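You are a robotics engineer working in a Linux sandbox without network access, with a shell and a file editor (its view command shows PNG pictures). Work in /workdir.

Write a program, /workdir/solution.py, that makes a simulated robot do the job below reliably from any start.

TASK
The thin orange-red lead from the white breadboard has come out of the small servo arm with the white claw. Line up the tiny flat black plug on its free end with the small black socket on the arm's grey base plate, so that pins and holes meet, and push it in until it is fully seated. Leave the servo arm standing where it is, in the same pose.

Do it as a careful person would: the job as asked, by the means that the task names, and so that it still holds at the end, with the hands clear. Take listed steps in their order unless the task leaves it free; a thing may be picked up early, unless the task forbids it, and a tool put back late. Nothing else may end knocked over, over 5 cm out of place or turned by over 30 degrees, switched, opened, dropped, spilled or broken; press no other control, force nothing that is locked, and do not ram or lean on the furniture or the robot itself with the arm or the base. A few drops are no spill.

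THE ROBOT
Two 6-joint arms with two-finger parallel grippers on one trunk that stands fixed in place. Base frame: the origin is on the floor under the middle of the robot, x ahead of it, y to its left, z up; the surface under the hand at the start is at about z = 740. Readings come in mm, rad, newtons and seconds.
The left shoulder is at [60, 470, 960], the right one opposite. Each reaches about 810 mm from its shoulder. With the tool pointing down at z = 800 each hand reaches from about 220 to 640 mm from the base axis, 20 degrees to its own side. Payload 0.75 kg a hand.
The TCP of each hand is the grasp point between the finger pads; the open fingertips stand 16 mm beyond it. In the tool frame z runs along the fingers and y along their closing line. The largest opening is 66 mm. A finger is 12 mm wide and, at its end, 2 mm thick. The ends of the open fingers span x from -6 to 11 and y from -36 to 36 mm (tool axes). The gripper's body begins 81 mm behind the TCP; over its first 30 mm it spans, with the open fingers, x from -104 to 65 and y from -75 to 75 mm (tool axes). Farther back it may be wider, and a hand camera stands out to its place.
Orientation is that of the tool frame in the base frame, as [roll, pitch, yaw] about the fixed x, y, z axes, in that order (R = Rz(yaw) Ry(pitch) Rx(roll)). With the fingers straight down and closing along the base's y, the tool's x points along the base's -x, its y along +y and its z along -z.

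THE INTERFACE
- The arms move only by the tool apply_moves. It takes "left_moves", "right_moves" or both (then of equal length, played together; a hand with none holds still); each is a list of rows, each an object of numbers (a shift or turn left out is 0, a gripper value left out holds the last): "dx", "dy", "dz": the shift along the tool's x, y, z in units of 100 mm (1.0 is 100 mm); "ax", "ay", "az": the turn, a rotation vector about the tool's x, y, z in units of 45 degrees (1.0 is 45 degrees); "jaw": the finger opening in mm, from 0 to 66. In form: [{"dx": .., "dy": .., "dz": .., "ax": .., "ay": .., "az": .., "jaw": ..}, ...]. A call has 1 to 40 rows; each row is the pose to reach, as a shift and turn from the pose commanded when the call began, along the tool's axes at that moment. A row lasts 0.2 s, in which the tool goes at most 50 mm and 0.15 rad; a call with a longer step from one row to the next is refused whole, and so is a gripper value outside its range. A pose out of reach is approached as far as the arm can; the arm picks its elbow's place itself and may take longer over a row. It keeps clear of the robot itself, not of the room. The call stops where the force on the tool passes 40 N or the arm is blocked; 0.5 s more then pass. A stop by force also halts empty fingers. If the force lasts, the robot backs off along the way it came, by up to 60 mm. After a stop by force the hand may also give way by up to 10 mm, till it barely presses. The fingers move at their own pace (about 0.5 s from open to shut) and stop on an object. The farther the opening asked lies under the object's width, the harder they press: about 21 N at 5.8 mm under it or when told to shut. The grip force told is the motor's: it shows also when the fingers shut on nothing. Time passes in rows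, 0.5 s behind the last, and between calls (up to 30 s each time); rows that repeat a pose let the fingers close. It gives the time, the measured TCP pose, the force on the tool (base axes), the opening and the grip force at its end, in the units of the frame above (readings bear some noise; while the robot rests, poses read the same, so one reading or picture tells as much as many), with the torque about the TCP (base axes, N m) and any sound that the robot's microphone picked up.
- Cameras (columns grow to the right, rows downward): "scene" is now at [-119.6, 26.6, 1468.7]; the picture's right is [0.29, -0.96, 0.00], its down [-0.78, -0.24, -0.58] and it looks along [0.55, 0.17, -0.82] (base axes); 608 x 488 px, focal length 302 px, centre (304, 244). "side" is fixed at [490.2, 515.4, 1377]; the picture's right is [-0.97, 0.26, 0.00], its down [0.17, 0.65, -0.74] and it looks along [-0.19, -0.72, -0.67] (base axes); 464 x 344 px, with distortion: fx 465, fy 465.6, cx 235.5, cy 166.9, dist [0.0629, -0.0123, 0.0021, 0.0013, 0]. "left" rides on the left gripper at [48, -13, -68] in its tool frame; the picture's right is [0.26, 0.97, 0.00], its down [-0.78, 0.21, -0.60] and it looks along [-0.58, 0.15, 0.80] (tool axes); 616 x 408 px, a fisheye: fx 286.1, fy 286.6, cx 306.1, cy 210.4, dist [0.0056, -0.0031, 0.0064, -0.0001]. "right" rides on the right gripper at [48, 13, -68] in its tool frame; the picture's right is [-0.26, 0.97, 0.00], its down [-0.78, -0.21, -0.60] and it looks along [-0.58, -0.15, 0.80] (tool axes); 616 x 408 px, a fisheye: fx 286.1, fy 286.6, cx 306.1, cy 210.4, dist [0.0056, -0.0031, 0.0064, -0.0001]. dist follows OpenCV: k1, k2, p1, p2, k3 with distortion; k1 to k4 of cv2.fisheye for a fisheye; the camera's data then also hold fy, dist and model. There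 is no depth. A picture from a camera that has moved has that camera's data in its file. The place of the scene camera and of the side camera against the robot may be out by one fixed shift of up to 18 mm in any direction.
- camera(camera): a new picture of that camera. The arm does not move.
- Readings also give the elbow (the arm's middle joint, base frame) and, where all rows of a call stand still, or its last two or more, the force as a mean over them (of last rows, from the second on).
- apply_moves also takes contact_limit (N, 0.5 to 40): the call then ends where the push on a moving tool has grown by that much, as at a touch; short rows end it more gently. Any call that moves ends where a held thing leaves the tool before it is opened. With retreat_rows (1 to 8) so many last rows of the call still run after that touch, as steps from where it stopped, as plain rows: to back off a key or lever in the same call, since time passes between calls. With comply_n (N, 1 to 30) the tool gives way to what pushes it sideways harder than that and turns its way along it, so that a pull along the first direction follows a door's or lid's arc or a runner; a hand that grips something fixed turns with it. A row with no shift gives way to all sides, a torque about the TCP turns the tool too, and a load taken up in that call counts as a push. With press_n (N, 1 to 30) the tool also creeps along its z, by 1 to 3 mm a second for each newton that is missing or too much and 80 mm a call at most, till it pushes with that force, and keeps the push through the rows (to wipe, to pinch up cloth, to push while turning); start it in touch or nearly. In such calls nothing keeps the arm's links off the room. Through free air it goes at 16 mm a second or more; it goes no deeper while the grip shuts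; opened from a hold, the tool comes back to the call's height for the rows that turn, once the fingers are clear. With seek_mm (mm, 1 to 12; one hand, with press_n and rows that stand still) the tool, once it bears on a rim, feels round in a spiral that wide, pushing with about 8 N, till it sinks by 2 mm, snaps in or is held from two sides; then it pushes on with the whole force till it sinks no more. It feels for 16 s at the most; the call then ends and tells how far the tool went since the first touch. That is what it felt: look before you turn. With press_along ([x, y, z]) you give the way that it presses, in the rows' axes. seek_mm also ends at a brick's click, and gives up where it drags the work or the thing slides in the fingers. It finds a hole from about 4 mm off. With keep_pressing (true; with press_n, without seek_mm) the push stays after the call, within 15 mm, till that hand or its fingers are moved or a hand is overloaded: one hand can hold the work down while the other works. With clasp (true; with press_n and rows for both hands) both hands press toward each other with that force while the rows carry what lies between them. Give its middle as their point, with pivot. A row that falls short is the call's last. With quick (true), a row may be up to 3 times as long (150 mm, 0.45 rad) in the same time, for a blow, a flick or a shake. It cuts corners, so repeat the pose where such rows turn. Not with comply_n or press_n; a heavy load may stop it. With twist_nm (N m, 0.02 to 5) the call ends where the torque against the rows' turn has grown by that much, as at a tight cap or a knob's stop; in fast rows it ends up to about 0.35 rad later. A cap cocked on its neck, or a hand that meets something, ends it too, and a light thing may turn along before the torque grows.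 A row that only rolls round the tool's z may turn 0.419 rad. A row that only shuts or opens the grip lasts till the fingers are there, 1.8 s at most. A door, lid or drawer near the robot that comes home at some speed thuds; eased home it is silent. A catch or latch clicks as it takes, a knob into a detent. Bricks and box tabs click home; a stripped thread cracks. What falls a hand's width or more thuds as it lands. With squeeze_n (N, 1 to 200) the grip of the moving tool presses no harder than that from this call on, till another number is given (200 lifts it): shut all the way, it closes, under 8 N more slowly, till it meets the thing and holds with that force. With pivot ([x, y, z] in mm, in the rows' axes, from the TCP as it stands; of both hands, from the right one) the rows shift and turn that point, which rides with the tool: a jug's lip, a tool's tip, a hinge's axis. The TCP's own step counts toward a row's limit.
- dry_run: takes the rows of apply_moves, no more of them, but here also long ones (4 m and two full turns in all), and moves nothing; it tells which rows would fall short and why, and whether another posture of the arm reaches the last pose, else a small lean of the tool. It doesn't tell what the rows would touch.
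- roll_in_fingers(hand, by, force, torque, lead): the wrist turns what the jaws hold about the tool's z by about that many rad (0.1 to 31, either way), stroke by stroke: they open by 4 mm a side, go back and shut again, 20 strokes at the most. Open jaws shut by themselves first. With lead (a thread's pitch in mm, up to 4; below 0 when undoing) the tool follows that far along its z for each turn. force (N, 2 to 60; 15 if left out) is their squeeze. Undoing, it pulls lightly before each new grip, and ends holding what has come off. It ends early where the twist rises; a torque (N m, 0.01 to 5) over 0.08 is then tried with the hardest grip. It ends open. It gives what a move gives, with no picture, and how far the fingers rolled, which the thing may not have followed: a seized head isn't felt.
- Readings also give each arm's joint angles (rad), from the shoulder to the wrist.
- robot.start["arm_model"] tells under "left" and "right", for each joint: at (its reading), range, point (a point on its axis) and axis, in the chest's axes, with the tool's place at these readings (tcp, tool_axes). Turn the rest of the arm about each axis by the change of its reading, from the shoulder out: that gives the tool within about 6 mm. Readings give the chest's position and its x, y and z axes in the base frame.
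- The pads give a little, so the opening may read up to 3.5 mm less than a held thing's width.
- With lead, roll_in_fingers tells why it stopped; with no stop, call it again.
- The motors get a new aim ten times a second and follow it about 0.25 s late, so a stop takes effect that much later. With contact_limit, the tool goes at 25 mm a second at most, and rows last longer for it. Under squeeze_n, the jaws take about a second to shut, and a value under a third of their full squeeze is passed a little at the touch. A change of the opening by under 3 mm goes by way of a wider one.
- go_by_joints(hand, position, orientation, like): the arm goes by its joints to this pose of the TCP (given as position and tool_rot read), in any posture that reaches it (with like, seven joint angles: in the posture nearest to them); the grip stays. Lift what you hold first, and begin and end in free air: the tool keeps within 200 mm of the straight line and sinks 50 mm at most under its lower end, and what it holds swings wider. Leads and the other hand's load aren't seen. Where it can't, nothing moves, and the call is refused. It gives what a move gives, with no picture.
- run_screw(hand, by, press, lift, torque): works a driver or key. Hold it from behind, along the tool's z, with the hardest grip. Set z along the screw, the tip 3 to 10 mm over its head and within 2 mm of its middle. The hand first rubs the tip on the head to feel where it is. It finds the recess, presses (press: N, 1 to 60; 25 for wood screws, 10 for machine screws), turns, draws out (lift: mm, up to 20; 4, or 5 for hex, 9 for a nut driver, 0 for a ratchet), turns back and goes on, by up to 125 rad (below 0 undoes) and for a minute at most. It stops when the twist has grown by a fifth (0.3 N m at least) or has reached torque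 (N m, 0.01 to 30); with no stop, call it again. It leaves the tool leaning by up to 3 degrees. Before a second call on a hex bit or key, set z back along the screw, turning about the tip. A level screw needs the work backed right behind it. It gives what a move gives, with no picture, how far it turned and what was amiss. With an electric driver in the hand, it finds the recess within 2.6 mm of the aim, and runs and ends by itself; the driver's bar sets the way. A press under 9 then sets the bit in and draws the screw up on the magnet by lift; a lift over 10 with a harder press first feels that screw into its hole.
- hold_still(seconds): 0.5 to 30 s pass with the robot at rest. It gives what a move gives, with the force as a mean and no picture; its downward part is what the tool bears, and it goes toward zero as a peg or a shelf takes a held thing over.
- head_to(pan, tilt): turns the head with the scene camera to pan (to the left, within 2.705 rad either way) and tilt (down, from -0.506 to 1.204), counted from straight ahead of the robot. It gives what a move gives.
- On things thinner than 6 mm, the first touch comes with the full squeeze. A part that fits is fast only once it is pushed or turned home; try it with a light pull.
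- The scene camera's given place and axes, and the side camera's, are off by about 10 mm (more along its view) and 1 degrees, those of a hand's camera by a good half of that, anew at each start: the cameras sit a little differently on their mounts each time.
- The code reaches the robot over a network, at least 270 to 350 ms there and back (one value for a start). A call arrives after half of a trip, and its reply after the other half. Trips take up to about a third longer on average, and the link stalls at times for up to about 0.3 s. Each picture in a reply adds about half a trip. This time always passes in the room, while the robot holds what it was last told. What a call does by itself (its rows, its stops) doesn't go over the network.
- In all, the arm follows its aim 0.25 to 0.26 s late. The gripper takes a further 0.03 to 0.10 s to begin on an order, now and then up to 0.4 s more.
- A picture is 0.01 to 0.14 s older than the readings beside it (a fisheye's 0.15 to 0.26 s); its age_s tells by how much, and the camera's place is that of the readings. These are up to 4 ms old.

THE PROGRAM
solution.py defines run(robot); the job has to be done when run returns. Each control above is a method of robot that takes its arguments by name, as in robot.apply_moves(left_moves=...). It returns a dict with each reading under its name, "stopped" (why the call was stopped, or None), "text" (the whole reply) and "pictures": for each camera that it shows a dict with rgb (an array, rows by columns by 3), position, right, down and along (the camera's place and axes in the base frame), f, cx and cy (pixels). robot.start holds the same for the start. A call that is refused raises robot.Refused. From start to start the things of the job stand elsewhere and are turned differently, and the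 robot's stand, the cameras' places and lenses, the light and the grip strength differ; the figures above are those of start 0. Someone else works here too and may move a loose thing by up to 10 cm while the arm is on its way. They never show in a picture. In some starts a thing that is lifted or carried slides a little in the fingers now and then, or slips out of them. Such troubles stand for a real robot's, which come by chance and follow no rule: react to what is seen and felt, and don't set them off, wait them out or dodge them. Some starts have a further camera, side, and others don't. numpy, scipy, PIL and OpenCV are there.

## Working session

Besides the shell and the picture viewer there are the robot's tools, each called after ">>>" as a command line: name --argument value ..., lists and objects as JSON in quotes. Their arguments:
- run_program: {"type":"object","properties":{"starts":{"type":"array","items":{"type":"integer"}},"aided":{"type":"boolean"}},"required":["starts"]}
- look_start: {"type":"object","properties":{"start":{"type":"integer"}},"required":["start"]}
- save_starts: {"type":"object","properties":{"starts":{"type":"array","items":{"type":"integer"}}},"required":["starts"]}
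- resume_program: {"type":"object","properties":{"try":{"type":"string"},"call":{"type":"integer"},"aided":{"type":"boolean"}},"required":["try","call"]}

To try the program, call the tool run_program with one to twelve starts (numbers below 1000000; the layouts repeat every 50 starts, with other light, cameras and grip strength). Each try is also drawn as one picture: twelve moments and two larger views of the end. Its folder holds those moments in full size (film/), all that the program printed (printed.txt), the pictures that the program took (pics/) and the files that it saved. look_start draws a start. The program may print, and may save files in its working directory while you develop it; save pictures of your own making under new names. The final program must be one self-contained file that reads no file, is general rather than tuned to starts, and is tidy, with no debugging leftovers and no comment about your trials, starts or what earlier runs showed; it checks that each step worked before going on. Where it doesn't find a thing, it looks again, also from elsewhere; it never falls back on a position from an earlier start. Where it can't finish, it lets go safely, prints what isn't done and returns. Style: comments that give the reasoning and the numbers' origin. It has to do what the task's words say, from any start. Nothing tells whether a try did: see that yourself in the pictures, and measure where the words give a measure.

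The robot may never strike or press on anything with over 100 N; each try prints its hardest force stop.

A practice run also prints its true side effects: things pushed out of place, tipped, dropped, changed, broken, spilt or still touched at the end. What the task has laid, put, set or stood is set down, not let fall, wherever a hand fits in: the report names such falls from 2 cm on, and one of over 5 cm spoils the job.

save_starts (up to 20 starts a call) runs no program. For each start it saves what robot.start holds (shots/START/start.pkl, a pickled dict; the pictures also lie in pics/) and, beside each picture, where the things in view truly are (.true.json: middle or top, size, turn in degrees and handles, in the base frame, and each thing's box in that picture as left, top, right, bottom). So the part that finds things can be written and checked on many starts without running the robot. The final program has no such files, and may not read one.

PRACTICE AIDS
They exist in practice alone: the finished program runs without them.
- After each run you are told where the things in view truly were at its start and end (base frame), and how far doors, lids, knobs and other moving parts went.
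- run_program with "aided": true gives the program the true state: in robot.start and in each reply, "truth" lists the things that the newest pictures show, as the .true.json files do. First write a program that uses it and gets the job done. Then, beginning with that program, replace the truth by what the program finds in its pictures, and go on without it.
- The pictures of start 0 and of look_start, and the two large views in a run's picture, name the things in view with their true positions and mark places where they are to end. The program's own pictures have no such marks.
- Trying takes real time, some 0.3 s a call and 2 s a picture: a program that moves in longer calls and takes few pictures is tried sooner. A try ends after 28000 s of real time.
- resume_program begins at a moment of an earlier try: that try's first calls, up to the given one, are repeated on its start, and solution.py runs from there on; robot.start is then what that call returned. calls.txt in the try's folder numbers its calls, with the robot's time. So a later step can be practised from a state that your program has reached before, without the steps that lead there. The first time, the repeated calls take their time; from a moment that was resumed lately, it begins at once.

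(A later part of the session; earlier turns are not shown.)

```bash
sed -n 520,1020p /workdir/solution.py
```

```text
    places = []
    for _, point in sorted(found, key=lambda entry: -entry[0]):
        if all(length(point - place) > 15 for place in places):
            places.append(point)
    return places


def fit_plug(views, near):
    """The plug's pose from close views, and the share of its outline that fits.

    The last view counts as exact; the others' frames are shifted to agree with it.
    """
    ups = sphere(300)
    ups = pointing_down(np.arctan2(ups[:, 1], ups[:, 0]), np.arccos(-ups[:, 2]))
    guesses = pose(near, (ups[:, None] @ about(Z, np.radians(np.arange(0, 180, 12)))).reshape(-1, 3, 3))
    body = apply(guesses, np.stack(combinations([0], [-5.3, 0, 5.3], [-5.3, 0, 5.3]), axis=1))
    stub = apply(guesses, [[0, 0, 8], [0, 0, 10], [0, 0, 12]])
    score = 0
    for view in views:
        # A hard shadow passes for black too, but the plug is darker still.
        solid = np.maximum(view.black, 0.6 * view.orange) * np.clip(1.3 - 1.5 * view.grey / view.bench.mean(), 0.5, 1.1)
        solid, wire = (cv2.GaussianBlur(part, (0, 0), 1.5) for part in (solid, view.orange))
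        on_body, on_stub = view.project(body), view.project(stub)
        score = score + np.max([sample(solid, on_body + slide).mean(axis=1) + 0.3 * sample(wire, on_stub + slide).mean(axis=1)
                                for slide in itertools.product(range(-8, 9, 2), repeat=2)], axis=0)
    outlines = [plug_outline(view) for view in views]
    spread = [3, 3, 3, 0.3, 0.3, 0.3] + [0.8] * 3 * (len(views) - 1) + [0.05] * 3

    def placed(guess, k):
        return lambda x: inv(shifted(views[k].frame, x[6 + 3 * k:9 + 3 * k])) @ guess @ from_twist(x)

    fits = []
    for _ in range(8):
        guess = guesses[np.argmax(score)]
        sights = [(view, placed(guess, k), outlines[k]) for k, view in enumerate(views)]
        x = np.zeros(len(spread))
        for reaches in ((5, 4, 3, 2), (3, 2, 2)):
            x[6:] -= np.concatenate([view.frame[:3, :3] @ best_slide(view, place(x), outline) for view, place, outline in sights])
            x, _, share = fit_outlines(sights, spread, reaches, x)
        fits.append((share + score.max() / len(views), share, guess @ from_twist(x), x[6:].reshape(-1, 3)))
        score[(guesses[:, :3, 2] @ guess[:3, 2] > 0.93) & (np.abs(guesses[:, :3, 0] @ guess[:3, 0]) > 0.93)] = 0
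    _, share, plug, shifts = max(fits, key=lambda fit: fit[0])
    rise = [0, 0, max(TABLE - 1 - apply(plug, PLUG_SKIN)[:, 2].min(), 0)]  # it cannot be sunk in the bench
    plug = shifted(plug, rise)
    for view, shift in zip(views, shifts + rise):
        view.frame = shifted(view.frame, shift)
    # The outline is the same in eight ways; the gold and the lead tell them apart.
    sides = plug @ pose(axes=about(Z, np.arange(8) // 4 * np.pi) @ about(X, np.arange(8) * np.pi / 2))
    return max(sides, key=lambda side: sum(gold_shown(view, side) for view in views) + trace_lead(views, side, 6)[1] / 4), share


def facing(view, plug):
    """The cosine of the angle at which the view meets the plug's gold side."""
    return unit(apply(inv(plug), view.frame[:3, 3]))[0]


def gold_shown(view, plug):
    """About 1 where the view shows the contacts in their place, below 0 where it should and does not."""
    pixels = view.project(apply(plug, np.stack(combinations([1.5], np.arange(-4, 5), [-3, -2, -1, 2, 3, 4]), axis=1)))
    red, green, blue = (sample(view.rgb[..., k], pixels) / view.bench[k] for k in range(3))
    # This is about 0.1 for the contacts, and nothing for the orange lead that may cross them.
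    band, rest = np.clip((2 * green - red - blue) / (green + 0.1), 0, 0.2).reshape(-1, 2, 3).mean(axis=(0, 2))
    return np.clip(4 * facing(view, plug) - 1, 0, 1) * (band - rest - 0.025) / 0.07


def trace_lead(views, plug, steps=45):
    """Points along the lead from the plug on, as far as all views agree on it, and their score."""
    wires = [np.minimum(1.3 * cv2.GaussianBlur(np.minimum(2 * view.orange, 1), (0, 0), 1.5), 1) for view in views]
    fan = sphere(600)
    paths, scores = apply(plug, [[[0, 0, 6 - LEAD_STEP], [0, 0, 6]]]), np.zeros(1)
    for _ in range(steps):
        straight = unit(paths[:, -1] - paths[:, -2]) @ fan.T
        old, way = np.nonzero(straight > 0.75)
        points = paths[old, -1] + LEAD_STEP * fan[way]
        pixels = [view.project(points) for view in views]
        seen = np.sum([view.sees(at) for view, at in zip(views, pixels)], axis=0)
        support = np.sum([sample(wire, at, mode="constant") for wire, at in zip(wires, pixels)], axis=0) / np.maximum(seen, 2)
        total = scores[old] + support - 2 * (1 - straight[old, way])
        best = np.argsort(-total)
        best = best[(support[best] > 0.73) & (points[best, 2] > TABLE - 3) & (points[best, 2] < TABLE + LEAD_HEIGHT + 10)]
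        # The best path into each cubic millimetre goes on, unless it has doubled back on itself.
        best = best[np.sort(np.unique(np.round(points[best]), axis=0, return_index=True)[1])[:80]]
        best = best[length(paths[old[best], :-1] - points[best, None]).min(axis=1) > 6]
        if not len(best):
            break
        paths, scores = np.concatenate([paths[old[best]], points[best, None]], axis=1), total[best]
    return paths[0, 1:], scores[0]


def lead_through(views, point, reach=45):
    """The lead that passes through a point, from one end of what the views show to the other."""
    def onward(start, way, steps):
        axes = pointing_down(bearing(way), np.arccos(-unit(way)[2]))
        return trace_lead(views, pose(start, axes) @ pose([0, 0, -6]), steps)

    half, _ = max((onward(point, way, 6) for way in sphere(14)), key=lambda trace: trace[1])
    if len(half) < 3:
        return half
    return np.vstack([onward(point, point - half[2], reach)[0][:0:-1], onward(point, half[2] - point, reach)[0]])


def is_lead_end(views, plug, lead):
    """Whether the lead ends at this plug; a dark wire that crosses under it looks like one seen edge on."""
    if len(lead) < 9 or max(abs(facing(view, plug)) for view in views) < 0.38:
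        return False
    return length(lead_through(views, lead[5], 15)[:, None] - lead).min(axis=1).max() < 32


# ---------------------------------------------------------------- the robot's arms

# The hand behind the fingers, as the other hand's camera shows it: the block on its back,
# the rail, the camera and the wrist.
HAND = boxes([-104, -27, -135, -20, 27, -85], [-20, -75, -111, 20, 75, -73],
             [20, -24, -90, 62, 24, -59], [-35, -38, -230, 45, 38, -111])
WHOLE_HAND = np.vstack([HAND, boxes([-32, -38, -81, 32, 38, -30], [-18, -22, -30, 18, 22, 16])])
HAND_SKIN = np.vstack([box_skin(box, spacing) for box, spacing in zip(HAND, (18, (4, 13, 13), 15, 20))])
FINGER_SKIN = np.vstack([np.linspace(a, b, 10) for a in FINGER_BLADE[:4] for b in FINGER_BLADE[4:]] + [FINGER_ROOT])
SKIN = np.vstack([FINGER_SKIN, FINGER_SKIN * [1, -1, 1], HAND_SKIN])
SKIN_PER_OPENING = np.outer(np.repeat([0.5, -0.5, 0], [len(FINGER_SKIN)] * 2 + [len(HAND_SKIN)]), [0, 1, 0])

STIFFNESS = np.array([135.0, 135, 135, 25, 55, 10])  # N m / rad


def apart(a, b):
    """How far the hand's extremities move, on average, from one tool pose to the other."""
    marks = [FINGERTIP, [-80, 0, -100], [0, 75, -100], [0, -75, -100]]
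    return length(apply(a, marks) - apply(b, marks)).mean(axis=-1)


class Link:
    """The robot, with its newest readings and whether the plug was last heard to go in."""

    def __init__(self, robot):
        self.robot, self.state, self.snapped = robot, robot.start, False

    def call(self, name, **arguments):
        try:
            self.state = getattr(self.robot, name)(**arguments)
        except self.robot.Refused as reason:
            raise Failed(f"{name} was refused: {reason}") from reason
        for sound in re.findall(r"\b(snap|pop)\b", self.state["text"]):
            self.snapped = sound == "snap"
        return self.state

    def picture(self, camera):
        return View(self.robot.camera(camera=camera)["pictures"][camera])


class Arm:
    """One arm. Joint vectors are the motors' readings; tool poses are where the hand truly is.

    The two differ by error: an offset for each joint and a small shift of the tool.
    """

    def __init__(self, link, hand):
        self.link, self.hand = link, hand
        self.side = 1 if hand == "right" else -1
        model = link.robot.start["arm_model"][hand]
        points = np.array(model["point"])
        self.shoulder = points[1] + link.robot.start["chest position"]
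        self.lengths = length(np.diff([points[1], points[3], points[5], model["tcp"]], axis=0))
        self.crank = np.arccos((points[3, 2] - points[1, 2]) / self.lengths[0]) - model["at"][1]
        self.limits = np.delete(model["range"], 2, axis=0)  # the third joint listed is fixed
        self.rest = pose([380, self.shoulder[1], TABLE + 260], pointing_down(0))
        self.mount = nominal_mount(hand)
        self.error = np.zeros(9)
        self.bias = np.zeros(6)
        self.command = self.command_for(self.joints)

    def forward(self, q):
        q = np.moveaxis(q, -1, 0)
        yawed = about(Z, self.side * q[0])
        upper, fore = yawed @ about(Y, q[1] + self.crank), yawed @ about(Y, q[1] + q[2])
        tool = fore @ about(Z, self.side * q[3]) @ about(Y, q[4]) @ about(Z, self.side * q[5])
        return pose(self.shoulder + sum(a * link[..., 2] for a, link in zip(self.lengths, (upper, fore, tool))), tool)

    def inverse(self, tool):
        upper, fore, hand = self.lengths
        x, y, z = np.moveaxis(apply(tool, [0, 0, -hand]) - self.shoulder, -1, 0)
        bend = np.arccos(np.clip((x * x + y * y + z * z - upper ** 2 - fore ** 2) / (2 * upper * fore), -1, 1))
        yaw = np.arctan2(y, x)
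        pitch = np.arctan2(np.hypot(x, y), z) - np.arctan2(fore * np.sin(bend), upper + fore * np.cos(bend))
        rest = about(Y, -pitch - bend) @ about(Z, -yaw) @ tool[..., :3, :3]
        return np.stack([self.side * yaw, pitch - self.crank, bend + self.crank,
                         self.side * np.arctan2(rest[..., 1, 2], rest[..., 0, 2]),
                         np.arccos(np.clip(rest[..., 2, 2], -1, 1)),
                         self.side * np.arctan2(rest[..., 2, 1], -rest[..., 2, 0])], axis=-1)

    def true_pose(self, q, error=None):
        error = self.error if error is None else error
        return self.forward(q + error[:6]) @ pose(error[6:])

    def joints_for(self, tool):
        return self.inverse(tool @ pose(-self.error[6:])) - self.error[:6]

    def strain(self, q):
        """0 for an easy posture, more toward a straight elbow or wrist, inf if out of reach."""
        bend, pitch = q[..., 2] - self.crank, q[..., 4]
        within = ((q > self.limits[:, 0] + 0.06) & (q < self.limits[:, 1] - 0.06)).all(axis=-1)
        cost = (np.maximum(0.95 - bend, 0) / 0.3) ** 2 + (np.maximum(0.6 - pitch, 0) / 0.3) ** 2
        return np.where(within & (bend > 0.5) & (pitch > 0.3) & (np.abs(q[..., 3]) < 2.0), cost, np.inf)

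    def wrist_stop(self, a, b):
        """0, or inf where the wrist's stop sends the hand the long way round from a to b."""
        return np.where(np.abs(self.joints_for(a) - self.joints_for(b))[..., 5] > np.pi, np.inf, 0)

    def sweep(self, a, b):
        """Tool poses from a to b: the fingertips go straight while each joint turns about evenly."""
        start, end = self.joints_for(np.array([a, b]))
        count = int(max(apart(a, b) / 10, np.abs(end - start).max() / 0.1)) + 2
        tools = self.true_pose(np.linspace(start, end, count))
        return shifted(tools, np.linspace(apply(a, FINGERTIP), apply(b, FINGERTIP), count) - apply(tools, FINGERTIP))

    def can_follow(self, tools):
        """Whether the joints turn smoothly, with elbow and wrist hardly straighter than at the ends."""
        q = self.joints_for(tools)
        bends = q[:, [2, 4]] - [self.crank, 0]
        return (np.abs(np.diff(q, axis=0)).max() < 0.25 and ((q[1:] > self.limits[:, 0]) & (q[1:] < self.limits[:, 1])).all()
                and (bends > np.min([[0.6, 0.3], bends[0], bends[-1]], axis=0) - 0.04).all())

    def command_for(self, q, way=0.0):
        """The command that brings the joints to q when they move by way.

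        Readings against commands show a sag and, round it, a band in which a joint sticks
        (rad). At the shoulder both grow with the reach.
        """
        reach = length(apply(self.forward(q), [0, 0, -self.lengths[2]])[:2] - self.shoulder[:2]) / 550
        sag = np.array([0, 0.029 * reach, 0.006, 0, 0, 0])
        band = np.array([0.002, 0.003 + 0.019 * reach, 0.006, 0.003, 0.004, 0.003])
        return np.clip(q - sag + self.bias + band * np.clip(way / 0.002, -1, 1), *self.limits.T)

    def reading(self, name):
        return self.link.state[f"{self.hand}_{name}"]

    @property
    def joints(self):
        axes = Rotation.from_euler("xyz", self.reading("tool_rot")).as_matrix()
        return self.inverse(pose(self.reading("position"), axes))

    @property
    def tool(self):
        return self.true_pose(self.joints)

    @property
    def opening(self):
        return self.reading("gripper_width")

    @property
    def holding(self):
        """Whether shut fingers have something between them; the squeezed lead may not show."""
        return self.opening > 0.4

    def jump(self, q):
        """An absolute move through free air; it also makes sure what the robot was last told."""
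        target = self.forward(self.command_for(q))
        self.link.call("go_by_joints", hand=self.hand, position=target[:3, 3].tolist(),
                       orientation=Rotation.from_matrix(target[:3, :3]).as_euler("xyz").tolist(),
                       like=np.insert(q, 2, 0).tolist())
        self.command = self.command_for(q)

    def play(self, commands, jaw=None, haste=1.0):
        """Runs straight in the joints from command to command, in rows well within the limits."""
        fine = [self.command]
        for q in commands:
            way = self.forward(np.linspace(fine[-1], q, 11))
            steps = 10 * to_twist(inv(way[:-1]) @ way[1:])
            pace = haste * np.clip(min(q[2], fine[-1][2]) - self.crank, 0.5, 1) ** 2
            count = int(max(length(steps[:, :3]).max() / 35, length(steps[:, 3:]).max() / 0.11) / pace) + 1
            fine += list(np.linspace(fine[-1], q, count + 1)[1:])
        for first in range(1, len(fine), 40):
            part = np.array(fine[first:first + 40])
            steps = to_twist(inv(self.forward(self.command)) @ self.forward(part)) / np.repeat([100, np.pi / 4], 3)
            grip = {} if jaw is None else {"jaw": float(jaw)}
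            rows = [dict(zip(("dx", "dy", "dz", "ax", "ay", "az"), step), **grip) for step in steps.tolist()]
            reply = self.link.call("apply_moves", **{f"{self.hand}_moves": rows})
            if reply["stopped"] or "short by" in reply["text"]:
                # Rows count from the commanded pose, and the robot has just changed that.
                self.command = self.joints
                self.jump(self.joints)
                # Near a straight elbow or wrist friction alone reads as 35 N, so there a force
                # stop gets one slower try. Anywhere else something is in the way.
                if haste == 1 and "force" in (reply["stopped"] or "") and self.strain(self.joints) > 0.3:
                    return self.play(fine[np.argmin(length(fine[:first + 40] - self.command)):], jaw, 0.4)
                raise Failed(f"the {self.hand} hand did not get there: {reply['stopped'] or 'out of reach'}")
            self.command = part[-1]

    def follow(self, tools, jaw=None):
        """Moves through tool poses, aiming past each by the sag and the friction."""
        path = self.joints_for(tools)
        commands = [self.command_for(q, q - before) for before, q in zip([self.joints, *path], path)]
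        self.play([*commands, commands[-1]], jaw)

    def pushing(self, q, push):
        """Where the joints have to aim for the fingertips to press down with push (N) at q."""
        heights = apply(self.forward(q + 1e-5 * np.eye(7, 6)), FINGERTIP)[:, 2] / 1000
        return q - push * (heights[:6] - heights[6]) / 1e-5 / STIFFNESS

    def creep(self, tool, jaw=None, push=0.0):
        """One short, exact step. What a free step misses by is learnt as bias for the next ones."""
        goal = self.joints_for(tool)
        aim = self.pushing(goal, push)
        self.play([self.command_for(aim, aim - self.joints)], jaw)
        if not push and not self.link.snapped:
            self.bias = np.clip(self.bias + 0.3 * (goal - self.joints), -0.015, 0.015)

    def ease_off(self):
        """Leaves a push that friction alone holds, so the hand neither lifts now nor jumps as it opens."""
        self.play([self.command_for(self.pushing(self.joints, 3.0))] * 3)

    def grip(self, jaw, rows=3):
        self.play([self.command] * rows, jaw)

    def look(self):
        view = self.link.picture(self.hand)
        view.joints = self.joints
        view.frame = self.tool @ self.mount
        view.free[grown(finger_mask(view, self.mount, self.opening), 1)] = 0
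        return view


# ---------------------------------------------------------------- the bench

# The breadboard lies on a black disc, and its knob board reaches 170 mm from the disc's
# middle; the hands keep out of that circle on every side.
DISC = boxes([-64, -25, 4, 64, 25, 50], [-25, -64, 4, 25, 64, 50], [-49, -49, 4, 49, 49, 50])
CONTROLLER = boxes([-80, -80, 0, 80, 80, 95], [-170, -75, 0, 170, 75, 45],
                   [-75, -170, 0, 75, 170, 45], [-130, -130, 0, 130, 130, 45])
DECK = boxes([-300, -700, 0, 190, 700, 840])
MARGIN = 15.0  # a moving hand trails its path by up to a centimetre


class Bench:
    """Where things stand, and how the hands get about between them."""

    def __init__(self, link):
        self.link = link
        self.arms = [Arm(link, hand) for hand in HANDS]
        self.rig = self.controller = None
        self.front = None  # the x of the bench's near edge
        self.random = np.random.default_rng(0)

    def other(self, arm):
        return self.arms[arm is self.arms[0]]

    def off_plate(self, points):
        """How far points lie from the servo arm's base plate, up to 60 mm."""
        return box_distance(apply(inv(self.rig), points), FOOT)

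    def clearance(self, tools, opening, beside=None):
        """The least gap between a hand and everything else, the other hand at beside included.

        Fingertips may come down to the bench and the socket, so those count 20 mm farther.
        """
        skin = SKIN + np.multiply.outer(opening, SKIN_PER_OPENING)
        spare = 20.0 * (SKIN[:, 2] > -20)
        in_rig = apply(inv(self.rig) @ tools, skin)
        gaps = [box_distance(in_rig, TOWER), in_rig[..., 2] + spare, box_distance(in_rig, FOOT) + spare,
                box_distance(apply(inv(self.controller) @ tools, skin), CONTROLLER),
                box_distance(apply(tools, skin), DECK)]
        if beside is not None:
            gaps.append(box_distance(apply(inv(beside) @ tools, skin), WHOLE_HAND, 75.0) - 15)
        return np.min(gaps, axis=(0, -1))

    def route(self, arm, goal, allowed):
        """Tool poses, 10 mm apart, that lead the hand to goal clear of everything.

        allowed tells for places of the fingertips whether the way may pass there. Where the
        straight way is barred, a tree of detours grows from each end till the two meet.
        """
        start, opening, beside = arm.tool, arm.opening, self.other(arm).tool
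        ends = np.array([start, goal])
        gaps = self.clearance(ends, opening, beside)

        def clear(tools):
            # Close to either end the hand needs no more room than it has there.
            needed = np.minimum(MARGIN, (gaps - 2 + 0.2 * apart(tools[:, None], ends)).min(axis=1))
            return self.clearance(tools, opening, beside) >= needed

        def linked(a, b):
            tools = arm.sweep(a, b)
            return (arm.can_follow(tools) and allowed(apply(tools[1:-1], FINGERTIP)).all()
                    and clear(tools[::5]).all() and clear(tools).all())

        def straightened(way):
            last = next(k for k in range(len(way) - 1, 0, -1) if k == 1 or linked(way[0], way[k]))
            return [*arm.sweep(way[0], way[last])[1:], *(straightened(way[last:]) if way[last + 1:] else [])]

        def reach_out(tree, via):
            nodes = np.array([way[-1] for way in tree])
            nearest = np.argsort(apart(nodes, via) + 60 * length(arm.joints_for(nodes) - arm.joints_for(via)))
            way = next((tree[k] + [via] for k in dict.fromkeys([0, *nearest[:2]]) if linked(nodes[k], via)), None)
            tree += [way] if way else []
            return way

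        if linked(start, goal):
            return arm.sweep(start, goal)[1:]
        trees = [[start]], [[goal]]
        for turn in range(8):
            seeds = [way[-1] for way in min(trees, key=len)] if turn % 2 else arm.sweep(start, goal)
            scatter = self.random.normal(size=(3000, 6)) * self.random.uniform(0.1, 1, (3000, 1))
            vias = self.random.choice(seeds, 3000) @ pose(FINGERTIP) @ from_twist(scatter * [0, 0, 0, 0.4, 0.5, 0.7])
            vias = shifted(vias @ pose(-FINGERTIP), scatter[:, :3] * [110, 110, 60])
            vias = vias[np.isfinite(arm.strain(arm.joints_for(vias))) & allowed(apply(vias, FINGERTIP))][:600]
            vias = vias[clear(vias)][:250]
            for via in vias[np.argsort(apart(vias[:, None], ends).sum(axis=1))]:
                out, back = (reach_out(tree, via) for tree in trees)
                if out and back:
                    return np.array(straightened(out + back[-2::-1]))
        raise Failed(f"the {arm.hand} hand has no clear way")

    def travel(self, arm, goal, jaw=66.0):
        """Takes the empty hand to goal, above the lead; the fingers open only once it is there."""
        lowest = min(TABLE + LEAD_HEIGHT, apply(arm.tool, FINGERTIP)[2], apply(goal, FINGERTIP)[2]) - 3
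        path = self.route(arm, goal, lambda tips: tips[:, 2] > lowest)
        wider = jaw > arm.opening + 1
        arm.follow(path[::-3][::-1], None if wider else jaw)
        if wider:
            arm.grip(jaw)

    def park(self, arm):
        if self.rig is not None and length((arm.tool - arm.rest)[:3, 3]) > 50:
            self.travel(arm, arm.rest)

    def view_of(self, arm, target, distances, earlier=(), margin=25.0, small=False):
        """Goes to look at the target, from a direction unlike those of the earlier views."""
        heading, lean, distance = combinations(np.radians(np.arange(0, 360, 15)), (0, 0.2, 0.4, 0.6, 0.75), distances)
        axes = pointing_down(heading, lean)
        gaze = axes @ unit(np.array([-0.25, -0.1 * arm.side, 1.0]))  # free of the fingers
        tools = pose(target - distance[:, None] * gaze, axes) @ pose(-arm.mount[:3, 3])
        joints, beside = arm.joints_for(tools), self.other(arm).tool
        cost = 0.25 * arm.strain(joints) + (distance - distances[0]) / 200 + 0.08 * length(joints - arm.joints) - 0.1 * lean
        unlike = [length(gaze - unit(target - view.frame[:3, 3])) for view in earlier]
        cost -= np.min([np.full(len(gaze), 0.8), *unlike], axis=0) + 2 * np.min([np.full(len(gaze), 0.35), *unlike[-2:]], axis=0)
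        cost[apply(tools, FINGERTIP)[:, 2] < TABLE + LEAD_HEIGHT + 5] = np.inf
        for frame, solids in [(beside, WHOLE_HAND)] + [(self.rig, TOWER)] * small:
            # A dark thing is lost both behind another one and in front of it.
            origin, rays = apply(inv(frame), target), gaze @ frame[:3, :3]
            cost[np.isfinite(hits(origin, -rays, solids, 6.0))] = np.inf
            cost[np.isfinite(hits(origin, rays, solids, 10.0))] += 1.0
        if small:
            cost += np.isfinite(hits(origin, rays, RIG[:2], 10.0)) - 0.5 * np.minimum(lean, 0.6)
        for best in np.argsort(cost)[:np.isfinite(cost).sum()]:
            if self.clearance(tools[best], 66, beside) > margin:
                self.travel(arm, tools[best])
                return arm.look()
        raise Failed(f"the {arm.hand} hand cannot get a view of {np.round(target)}")


# ---------------------------------------------------------------- finding things

# How far an arm may be off: the described 2 to 6 degrees lie mostly in the wrist.
ERROR_SPREAD = np.array([0.015, 0.015, 0.015, 0.04, 0.04, 0.04, 0.5, 0.5, 1.5])
RIG_MIDDLE = np.array([15.0, 0.0, 45.0])


def on_bench(place):
    return pose([place[0], place[1], TABLE], about(Z, place[2]))


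def beyond_reach(points):
    """How far points lie outside the part of the bench that the hands can work on."""
    return length(np.maximum(np.abs(points[..., :2] - [500, 0]) - [260, 450], 0))


def front_edge(scene, rig):
    """The pixel at which the bright bench ends, on the way from the servo arm to the robot."""
    pixels = scene.project(rig[:3, 3] - np.outer(np.arange(0, rig[0, 3], 2), [1, 0, 0]))
    bare = cv2.morphologyEx(cv2.blur(scene.grey, (3, 3)), cv2.MORPH_CLOSE, np.ones((1, 101)))
    return pixels[np.argmax(np.r_[sample(bare, pixels[:-1]) < 0.65 * scene.bench.mean(), True])]


class Survey(Bench):
    """The bench together with the means to find what is on it.

    The servo arm doubles as a calibration target: each view of it gives the hand's true
    pose against it, and all such sightings together give its place and the arms' errors.
    """

    def __init__(self, link):
        super().__init__(link)
        self.sightings, self.places, self.misfit = [], np.zeros((0, 3)), 0.0
        self.recent = []
        self.gazes = itertools.cycle([(0.0, 0.9), (-0.25, 1.05), (0.2, 1.0)])  # of the head
        self.enough = 0.82      # the share of an outline that has to fit
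        self.rig_pixels = None  # where the scene camera shows the servo arm's dark parts

    def survey(self):
        self.rig_pixels = None
        for arm in self.arms:
            # What stands on the bench is not known yet, so a low hand first rises above it all.
            if (low := TABLE + 170 - arm.tool[2, 3]) > 0 and self.rig is not None:
                arm.follow(arm.sweep(arm.tool, shifted(arm.tool, [0, 0, low])))
            arm.jump(arm.inverse(arm.rest))
        pan, tilt = next(self.gazes)
        self.link.call("head_to", pan=pan, tilt=tilt)
        scene = self.link.picture("scene")
        # Poor light, or a joint of the servo arm that is a degree off, makes outlines fit less
        # well, so each further survey asks for a little less.
        self.enough = max(self.enough - 0.07, 0.55)
        self.rig = rig = self.rig_in(scene)
        self.controller = self.controller_in(scene, rig)
```

```bash
sed -n 1020,1430p /workdir/solution.py
```

```text
        self.controller = self.controller_in(scene, rig)
        for arm in self.by_distance(rig[:3, 3]):
            self.calibrate(arm)
        # The scene camera misplaces other things by as many pixels as the servo arm.
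        off = np.clip(scene.project(apply(self.rig, RIG_MIDDLE)) - scene.project(apply(rig, RIG_MIDDLE)), -15, 15)
        self.controller = pose(scene.on_level(scene.project(self.controller[:3, 3]) + off, TABLE))
        self.front = scene.on_level(front_edge(scene, rig) + off, TABLE)[0]
        self.rig_pixels = scene.silhouette(rig, RIG) & (scene.grey < 0.4 * scene.bench.mean())

    def rig_has_moved(self):
        """The robot's arms are dark too, so only a move can turn the servo arm's pixels bright."""
        if self.rig_pixels is None:
            return True
        scene = self.link.picture("scene")
        return np.mean(scene.grey[self.rig_pixels] > 0.6 * scene.bench.mean()) > 0.15

    def by_distance(self, point):
        return sorted(self.arms, key=lambda arm: length(arm.shoulder - point))

    def rig_in(self, scene):
        turns, found = np.radians(np.arange(0, 360, 8)), []
        for seed in itertools.product((350, 550), (-300, -100, 100, 300), [0]):
            _, rig = match_shape(scene, RIG, on_bench(seed), 110, turns)
            score, rig = match_shape(scene, RIG, rig, 20, turns)
            in_camera = inv(scene.frame) @ rig
            sight = (scene, lambda x: in_camera @ pose([*x[:2], 0], about(Z, x[2])), rig_outline(scene))
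            share = fit_outlines([sight], [10, 10, 0.1], (3, 2, 2))[2]
            found.append((score + share - beyond_reach(rig[:3, 3]) / 200, rig))
        # Another dark thing may match the silhouette, but not the outline as well.
        score, rig = max(found, key=lambda entry: entry[0])
        if score < self.enough + 0.3:
            raise Failed("the scene camera does not show the servo arm")
        return rig

    def controller_in(self, scene, rig):
        scene = copy.copy(scene)
        taken = scene.silhouette(rig, RIG)
        for arm in self.arms:
            taken |= scene.silhouette(arm.tool, WHOLE_HAND)
        scene.grey = np.where(grown(taken, 8), scene.bench.mean(), scene.grey)
        found = [match_shape(scene, DISC, on_bench(seed), 110, [0.0])
                 for seed in itertools.product((450, 650), range(-300, 301, 200), [0])]
        return max(found, key=lambda entry: entry[0] - beyond_reach(entry[1][:3, 3]) / 400)[1]

    def calibrate(self, arm):
        """Finds where the arm's camera sits on the hand, and where the hand truly is."""
        views, fitted, mounted = [], 0, False
        while fitted < 4:
            if len(views) == fitted + 3:
                raise Failed(f"the {arm.hand} hand's pictures do not match the servo arm")
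            view = self.view_of(arm, apply(self.rig, RIG_MIDDLE), (250, 280, 310), views, margin=45.0)
            views.append(view)
            if not mounted:
                # Two openings tell the camera's distance from the fingers.
                shots = [(view, arm.opening)]
                arm.grip(30)
                mount, share = fit_mount(arm.hand, shots + [(arm.look(), arm.opening)])
                if share < self.enough:
                    continue
                arm.mount, mounted = mount, True
            fitted += self.sight_rig(arm, view)
        self.recent += [(arm, view) for view in views]
        self.park(arm)

    def sight_rig(self, arm, view):
        """Takes in a view of the whole servo arm; tells whether the model fitted it."""
        view.frame = arm.true_pose(view.joints) @ arm.mount
        for reach, turns in ((60, range(-10, 11, 5)), (130, range(0, 360, 8))):
            _, guess = match_shape(view, RIG, self.rig, reach, np.radians(turns))
            _, guess = match_shape(view, RIG, guess, 25, np.radians(range(-12, 13, 4)))
            in_camera = inv(view.frame) @ guess @ pose(RIG_MIDDLE)
            sight = (view, lambda x: in_camera @ from_twist(x) @ pose(-RIG_MIDDLE), rig_outline(view))
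            fits = [fit_outlines([sight], np.repeat([10, 0.06], 3), (12, 10, 7, 5, 3, 2, 2), np.r_[offset, 0, 0, 0])
                    for offset in np.vstack([np.zeros(3), 8 * sphere(6)])]
            x, covariance, share = max(fits, key=lambda fit: fit[2])
            if share > self.enough:
                # Beyond the fit's own doubt, the arm's model is good to 0.5 mm and 0.2 degrees.
                weight = np.linalg.cholesky(inv(4 * covariance + np.diag(np.repeat([0.5, 0.0035], 3) ** 2))).T
                self.add_sighting(arm, view.joints, arm.mount @ in_camera @ from_twist(x), weight)
                return True
        return False

    def add_sighting(self, arm, joints, in_tool, weight):
        def residuals(x):
            errors, places = x[:18].reshape(2, 9), x[18:].reshape(-1, 3)
            misses = [w @ to_twist(inv(on_bench(places[k]) @ pose(RIG_MIDDLE)) @ a.true_pose(q, errors[self.arms.index(a)]) @ seen)
                      for a, q, seen, w, k in self.sightings]
            return np.concatenate([*misses, *(errors / ERROR_SPREAD)])

        def solve(places):
            self.sightings[-1][-1] = len(places) - 1
            start = np.concatenate([*(a.error for a in self.arms), *places])
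            return least_squares(residuals, start, x_scale="jac")

        self.sightings.append([arm, joints, in_tool, weight, 0])
        fit = solve(self.places) if len(self.places) else None
        if fit is None or fit.cost > self.misfit + 40:
            # No error of the arms explains this sighting: the servo arm stands somewhere new.
            rig = arm.true_pose(joints) @ in_tool @ pose(-RIG_MIDDLE)
            fit = solve([*self.places, [*rig[:2, 3], np.arctan2(rig[1, 0], rig[0, 0])]])
        self.arms[0].error, self.arms[1].error = fit.x[:18].reshape(2, 9)
        self.places, self.misfit = fit.x[18:].reshape(-1, 3), fit.cost
        self.rig = on_bench(self.places[-1])

    def could_be_plug(self, points):
        return ((beyond_reach(points) < 40) & (box_distance(apply(inv(self.rig), points), np.vstack([RIG, TOWER])) > 3)
                & (length(apply(inv(self.controller), points)[..., :2]) > 140))

    def likely_places(self):
        """Where on the bench the recent views suggest the plug, the likeliest first."""
        points, weights = np.zeros((0, 3)), np.zeros(0)
        for arm, view in self.recent:
            view.frame = arm.true_pose(view.joints) @ arm.mount
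            pixels, sure = plug_spots(view)
            found = view.on_level(pixels, TABLE + 6)
            keep = self.could_be_plug(found) & ~sample(grown(view.silhouette(self.rig, np.vstack([RIG, TOWER])), 3), pixels, order=0)
            points, weights = np.vstack([points, found[keep]]), np.r_[weights, sure[keep]]
        places = []
        while len(points):
            close = length(points[:, None] - points) < 20
            best = np.argmax(close @ weights + 0.1 * weights)
            if close[best] @ weights > 0.5:
                places.append(points[best])
            points, weights = points[~close[best]], weights[~close[best]]
        return places

    def find_plug(self, expected):
        """The plug's pose and its lead; the lead alone where it runs into hiding at the servo arm."""
        ruled_out = []
        for place in itertools.chain([] if expected is None else [expected], self.search(), [self.rig[:3, 3]]):
            if (tries := sum(length(place - old) < 25 for old in ruled_out)) < 3:
                with reported():
                    return self.inspect(self.take_turn(place, farther=tries == 1), place)
                if self.off_plate(place) < 40:
                    with reported():
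                        return None, self.find_lead(place)
                ruled_out.append(place)
        raise Failed("the plug is nowhere to be seen")

    def find_lead(self, end):
        """The lead, from where it is lost to sight near end."""
        target = self.rig[:3, 3] + 110 * unit((self.controller - self.rig)[:3, 3])
        arm, views = self.take_turn(target), []
        for _ in range(3):
            views.append(self.view_of(arm, (target + end) / 2, (230, 270, 310), views))
        for view in views:
            view.free[grown(view.silhouette(self.rig, TOWER), 3)] = 0
            view.orange = cv2.dilate(view.orange, np.ones((3, 3)))  # from so far the lead is 2 px wide
        points = np.vstack([view.on_level(np.argwhere(view.orange.T > 0.6), TABLE + z) for view in views for z in range(0, 30, 2)])
        points = points[(length(points - end) < 180) & (self.off_plate(points) > 15)]
        support = sum(sample(cv2.GaussianBlur(view.orange, (0, 0), 1.5), view.project(points)) for view in views)
        leads = [lead_through(views, point) for point in points[np.argsort(-support)[:300:30]]]
        leads = [lead[::way] for lead in leads for way in (1, -1) if len(lead) > 16]
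        lead = min(leads, key=lambda lead: length(lead[0] - end) - 0.5 * len(lead), default=None)
        if lead is None or self.off_plate(lead[0]) > 50:
            raise Failed(f"no lead runs toward {np.round(end)}")
        return lead

    def search(self):
        """Looks over the bench, part by part, and yields the places that may hold the plug."""
        here, there = self.rig[:3, 3], self.controller[:3, 3]
        across = np.cross(unit(there - here), [0, 0, 100])
        for share, side in ((0.35, -0.7), (0.3, 0.5), (0, -1), (0, 1), (0.6, -1.5), (-0.3, 0), (0.6, 1.2)):
            target = here + share * (there - here) + side * across
            target[0] = np.clip(target[0], 320, 600)
            arm, views = self.take_turn(target), []
            for _ in range(2):
                views.append(self.view_of(arm, target, (280, 320, 360), views))
            self.recent += [(arm, view) for view in views]
            places, self.recent = self.likely_places(), []
            yield from places[:2]

    def take_turn(self, point, farther=False):
        arm = self.by_distance(point)[int(farther)]
        self.park(self.other(arm))
        return arm

    def inspect(self, arm, near):
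        """The plug's pose and its lead, from three close views that agree."""
        views = []
        for _ in range(6):
            views.append(self.view_of(arm, near + [0, 0, 8], (150, 180, 215), views[-3:], small=True))
            self.recent.append((arm, views[-1]))
            places = [p for p in plug_places(views[-3:]) if self.could_be_plug(p) and length(p - near) < 130]
            places.sort(key=lambda place: length(place - near) > 25)
            if len(views) < 3:
                continue
            if not places and len(views) > 3:
                break
            for place in places[:2]:
                trial = [copy.copy(view) for view in views[-3:]]
                plug, share = fit_plug(trial, place)
                lead, _ = trace_lead(trial, plug)
                if share > 0.6 and is_lead_end(trial, plug, lead):
                    aimed, near = length(place - near) < 40, place
                    if aimed and share > 1.0 - 0.04 * len(views):
                        return plug, lead
                    break
        raise Failed(f"close views show no plug near {np.round(near)}")


# ---------------------------------------------------------------- choosing a grip
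# Each cost is the square of a risk over the amount at which it begins to matter, so a
# grip that costs under 1 is easy and one that costs over 3 is doubtful.

# The seated plug in the servo arm's axes. It also goes in back to front, but its pins meet,
# and the display lights, only with its gold side toward the servo and its lead arching away.
SEAT = pose([-52.0, 21.0, 22.0])
# It still goes in 3 degrees off upright and 6 degrees turned, which helps an arm at full reach.
LEEWAY = np.radians([(x, y, z) for x, y in ((0, 0), (-3, 0), (3, 0), (0, -3), (0, 3)) for z in (0, -6, 6)])
FLAT, EDGEWISE = 3.0, 12.0      # the plug's width between the fingers
STAND_OFF = pose([0, 0, -55])   # at a lean of 45 degrees this lifts the tips over the lead
TAUT = 460.0                    # from the disc's middle to the plug, with the lead straight
SQUEEZED_OUT = [-3.6, 0, 2.7]   # mm along the tool's axes for each rad that closing fingers swing the plug
TURNS = np.radians([0, -25, 25, -50, 50])  # of a hand that draws the lead along
FALLEN = np.radians(30)         # a plug that leans more is worth standing up again

Grip = collections.namedtuple("Grip", "cost arm tool opening held width wound", defaults=[None] * 6)
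Drag = collections.namedtuple("Drag", "cost arm start end shift", defaults=[None] * 4)


def tilted(held, angle):
    """The held plug, turned about the fingers' closing line through the middle of its foot."""
    foot = apply(held, [0, 0, -6])
    return pose(foot, about(Y, angle)) @ pose(-foot) @ held


def tilt_of(plug):
    return np.arccos(np.clip(plug[2, 2], -1, 1))


def lifts_above(tools, floor):
    """How far each tool pose has to rise for the corners of the fingertips to clear the floor."""
    return np.maximum(floor - apply(tools, FINGER_BLADE[:4])[..., 2].min(axis=1), 0)


def within_blade(points):
    """How far points in tool axes lie inside the outline of FINGER_BLADE, seen along the closing line."""
    x, back = points[..., 0], FINGERTIP[2] - points[..., 2]
    return np.min([back, x + 1.6 + 0.365 * back, 8.2 + 0.2 * back - x], axis=0)


def shove_cost(tools, openings, width, lead):
    """The cost of the fingers shoving the lead aside on their way in, which tips the plug."""
    points = apply(inv(tools), lead[2:])
    x, y, z = np.moveaxis(points, -1, 0)
    back, half = FINGERTIP[2] - z, np.reshape(openings, (-1, 1)) / 2
    # The wedge that a finger sweeps as it comes in and shuts.
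    depth = np.min([within_blade(points), np.abs(y) - np.minimum(half, width / 2 + 0.1 * back),
                    half + 2.3 + 0.42 * back - np.abs(y)], axis=0)
    # The lead slides off the wedge's sides, but its blunt end carries the lead along.
    waver = np.clip(back / 4, 3, 8)  # the hand's way is corrected only as it comes close
    off_end = np.maximum((np.abs(x - FINGERTIP[0]) - 5) / waver, (np.abs(np.abs(y) - half - 1) - 1) / 3)
    shove = np.maximum(np.maximum(depth + 2, back * np.clip(1 - off_end, 0, 1)), 0)
    lever = 6 + LEAD_STEP * np.arange(2, len(lead))
    return 5 * np.tanh(((shove / lever).max(axis=1) / 0.15) ** 2 / 5)  # at worst it takes another look


class Planner(Survey):
    """Picks grips that suit both the place where the plug lies and the socket."""

    def __init__(self, link):
        super().__init__(link)
        self.seen = []          # the plug and its lead, each time they were found
        self.tried = []         # grips that have not led to a seated plug
        self.drags = []         # drags that have been tried
        self.leaned = np.inf    # the plug's tilt, if the last plan was to stand it up

    def options(self, plug, lead):
        """The best grip and, unless that is a good one, the best drag. The plug is None if hidden."""
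        grip, leaned, self.leaned = Grip(np.inf), self.leaned, np.inf
        if plug is not None:
            self.seen.append((plug, lead))
            grip = self.plan_grip(plug, lead)
            # A twisted lead lays the plug down again, so it is stood up only while that helps.
            if FALLEN < tilt_of(plug) < leaned - 0.15 and (righting := self.plan_righting(plug, lead)).cost < 7:
                self.leaned = tilt_of(plug)
                return grip, righting
        return grip, self.plan_drag(lead) if grip.cost > 2.5 else Drag(np.inf)

    def effort(self, arm, tools, opening, least):
        """The cost of each tool pose; inf where it is out of reach or leaves less room than least."""
        cost = arm.strain(arm.joints_for(tools))
        able = np.isfinite(cost)
        gap = self.clearance(tools[able], np.broadcast_to(opening, able.shape)[able])
        cost[able] += np.where(gap < least, np.inf, (np.maximum(least + 8 - gap, 0) / 6) ** 2)
        return cost

    def seating(self, arm, held, width, least=0.5):
        """For each hold, its cost at the socket and how the plug is best set there."""
        seats = SEAT @ pose([0, 0, -6], Rotation.from_rotvec(LEEWAY).as_matrix()) @ pose([0, 0, 6])
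        costs = self.effort(arm, self.rig @ seats @ inv(held)[:, None], width + 4, least) + length(LEEWAY / [0.04, 0.04, 0.15]) ** 2
        seats = seats[costs.argmin(axis=1)]
        # It is good to have room to rock the plug.
        rocked = [self.effort(arm, self.rig @ seats @ inv(tilted(held, angle)), width, 0.5) for angle in (-0.12, 0.12)]
        return 0.6 * costs.min(axis=1) + 0.2 * np.minimum(rocked, 4).sum(axis=0), seats

    @property
    def overstretch(self):
        """By how much the socket lies farther from the breadboard than the straight lead reaches."""
        return length((self.rig @ SEAT - self.controller)[:3, 3]) - TAUT

    def winding(self, arm, plug, lead, tools, held):
        """For each grip, how far it curls the lead by the socket, and the odds that it is then round a finger."""
        seat, anchor = self.rig @ SEAT, self.controller[:3, 3]
        seated = seat @ inv(held)
        # The wrist cannot roll past its limits, so the joints decide which way round the hand turns.
        rolls = [arm.side * (q[:, 0] - q[:, 5] - q[:, 3] * np.cos(q[:, 4])) for q in map(arm.joints_for, (tools, seated))]
        turn = rolls[1] - rolls[0]
        turn += wrapped(bearing(seat[:3, 0]) - bearing(plug[:3, 0]) - turn)
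        course = np.vstack([-plug[:3, 0], lead[4:] - plug[:3, 3], anchor - plug[:3, 3], anchor - seat[:3, 3]])
        curl = wrapped(np.diff(bearing(course))).sum() - turn
        # The lead passes over fingers that lean well, and catches only where it curls round to them.
        wrists = -inv(held)[:, :3, 2]
        ahead = (np.sign(curl) * bearing(-wrists) - 0.8) % (2 * np.pi)
        leaning = np.clip((length(wrists[:, :2]) - 0.2 - 0.4 * np.maximum(-wrists[:, 0], 0)) / 0.2, 0, 1)
        wound = np.clip(np.abs(curl) - ahead, 0, 1) * leaning + np.clip(np.abs(curl) - 1, 0, 1) * (1 - leaning)
        return np.abs(curl), wound

    def winding_cost(self, *grips):
        """A wound lead levers at the plug and is up to 50 mm shorter: taut, it tows the breadboard."""
        curl, wound = self.winding(*grips)
        return (np.maximum(curl - 2.2, 0) / 1.6) ** 2 + wound * np.clip(3.5 + self.overstretch / 16, 1.8, 6.7)

    def ways_to_hold(self, arm, width, lead):
        """Costs, tool poses, openings and holds that fit the socket; lead and tools in the plug's axes."""
        flat = width == FLAT
        # Friction holds the plug edgewise up to 30 degrees askew; beyond that it flips flat.
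        heading, skew, lean, slide, rise = combinations(
            np.radians([90, 270] if flat else [0, 180]), np.radians([0] if flat else np.arange(-21, 22, 7)),
            np.radians(np.arange(-36, 57, 4)), (-2.5, 0, 2.5) if flat else [0], (0, 2) if flat else [0])
        # The tips cover the plug's middle, and their lower corner stays 3 mm above its foot.
        tips = np.c_[slide if flat else 2 * np.sin(lean), 0 * lean, np.maximum(-1.5, 6 * np.abs(np.sin(lean)) - 3) + rise]
        held = inv(pose(axes=about(Z, heading + skew)) @ pose(tips, pointing_down(0, lean)) @ pose(-FINGERTIP))
        cost = self.seating(arm, held, width)[0] + (rise / 3) ** 2 + (skew / 0.27) ** 2
        # The camera needs a corner that stands out, and cannot tell a tilt face on or end on.
        cost += flat * ((slide - 2) / 4) ** 2 + unit(apply(inv(held), arm.mount[:3, 3])) ** [4, 0, 20] @ [0.4, 0, 0.5]
        # Fingers that shut on the flat faces swing the plug into line, so they may come at it askew.
        # Its foot's edge stays level as it swings, and it slides off the pads by SQUEEZED_OUT.
        k, tip, turn, room = combinations(np.flatnonzero(cost < 8), *[np.radians(np.arange(-45, 46, 15) if flat else [0])] * 2, (8, 16))
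        k, tip, turn, room = (part[np.hypot(tip, turn) < 0.8] for part in (k, tip, turn, room))
        tools = pose(axes=about(Z, turn) @ about(Y, tip)) @ inv(held)[k] @ pose(np.outer(np.hypot(tip, turn), SQUEEZED_OUT))
        openings = np.abs(tools[:, :3, 1]) @ (PLUG[1] - PLUG[0]) + room
        cost = cost[k] + (np.hypot(tip, turn) / 0.55) ** 2 + (room / 50) ** 2 + shove_cost(tools, openings, width, lead)
        good = cost < 9
        return cost[good], tools[good], openings[good], held[k][good]

    def plan_grip(self, plug, lead):
        best, floor = Grip(np.inf), apply(plug, PLUG_SKIN)[:, 2].min()
        for arm, width in itertools.product(self.arms, (EDGEWISE, FLAT)):
            cost, tools, openings, held = self.ways_to_hold(arm, width, apply(inv(plug), lead))
            # Where the plug has fallen over, the bench keeps the tips from covering as much of it.
            # They make up for some of that by going nearer to its foot.
            lifts = lifts_above(plug @ tools, floor)
            shifts = np.outer(lifts, [*-0.3 * plug[:2, 2], 1])
            tools, held = shifted(plug @ tools, shifts), held @ pose(-shifts @ plug[:3, :3])
            covered = np.clip(0.5 + within_blade(apply(held, PLUG_SKIN)) / 2, 0, 1).mean(axis=1)
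            cost += (np.maximum(0.35 - covered, 0) / 0.1) ** 2 + (lifts / 5) ** 2 + self.winding_cost(arm, plug, lead, tools, held)
            # A plug that lies on a face mostly rolls away from the fingers.
            cost += 5 * plug[2, 0] ** 2 + sum(apart(inv(held), inv(old.held)) < 30 for old in self.tried if old.arm is arm)
            cost, k = self.cheapest_pick(arm, cost, tools, openings, best.cost, 600)
            if cost < best.cost:
                wound = self.winding(arm, plug, lead, tools, held)[1][k] > 0.3
                # Tips that are to touch the bench aim 2 mm into it, which presses with about 1 N.
                best = Grip(cost, arm, shifted(tools[k], [0, 0, -min(lifts[k], 2)]), openings[k], held[k], width, wound)
        return best

    def cheapest_pick(self, arm, costs, tools, openings, bound, count):
        """The least cost, with the effort of getting there added, and its index.

        Of those that may stay under bound it tries count, mostly from among the cheapest.
        """
        at_least = costs + arm.strain(arm.joints_for(tools))
        if not (at_least < bound).any():
            return np.inf, None
        k = np.argsort(at_least)[np.unique(np.geomspace(1, (at_least < bound).sum(), count).astype(int)) - 1]
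        costs = costs[k] + self.effort(arm, np.array([tools[k], tools[k] @ STAND_OFF]), openings[k], 7.0).max(axis=0)
        return costs.min(), k[costs.argmin()]

    def spots_for(self, plug, lead, now):
        """Where the lead, at rest as lead and lying as now, may be drawn to.

        Gives the shift to each spot and, for each of TURNS, the cost of going on from there.
        """
        anchor, handle = self.controller[:3, 3], min(13, len(lead) - 1, len(now) - 1)
        out, gone = lead[0] - anchor, now[0] - lead[0]
        swing, pull = combinations(np.arange(-0.9, 0.91, 0.1), np.arange(-50, max(TAUT - 20 - length(out), 1), 25))
        spots = anchor + about(Z, swing) @ out * (1 + np.outer(pull / length(out), [1, 1, 0]))
        free = (self.off_plate(spots) > 25) & (spots[:, 0] > self.front + 20)
        swing, pull, spots = swing[free], pull[free], spots[free]
        # The plug turns along with half of the swing; what else it has turned so far is taken to go on.
        turned = bearing(now[handle] - now[0]) - bearing(lead[handle] - lead[0])
        extra = wrapped(turned - 0.5 * wrapped(bearing(out + gone) - bearing(out)))
        heading = 0.5 * swing + extra * np.clip((spots - lead[0]) @ gone / (gone @ gone + 400), 0, 1.2)
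        moves = pose(spots, about(Z, heading)) @ pose(-lead[0])
        scatter = np.arange(-2, 3) * 0.35
        outcomes = moves[:, None] @ pose(lead[handle], about(Z, scatter)) @ pose(-lead[handle])
        cost = np.full(outcomes.shape[:2], 15.0)
        for arm, width in itertools.product(self.arms, (EDGEWISE, FLAT)):
            costs, tools, openings, held = self.ways_to_hold(arm, width, apply(inv(plug), lead))
            for at in np.ndindex(cost.shape if len(costs) else 0):
                there = outcomes[at] @ plug
                wound = costs + self.winding_cost(arm, there, apply(outcomes[at], lead), there @ tools, held)
                cost[at] = min(cost[at], self.cheapest_pick(arm, wound, there @ tools, openings, cost[at], 10)[0])
        # The lead swings round the breadboard more readily than it straightens or curls.
        cost += ((swing / 0.9) ** 2 + (pull / 110) ** 2)[:, None]
        # It keeps half of the hand's turn, give or take 20 degrees.
        odds = np.exp(-((scatter[:, None] - 0.5 * TURNS) / 0.4) ** 2)
        odds /= odds.sum(axis=0)
        # From a poor spot the way leads on by a further drag.
        onward = ((cost @ odds).min(axis=1) + 3 + length(spots[:, None] - spots) / 40).min(axis=1)
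```

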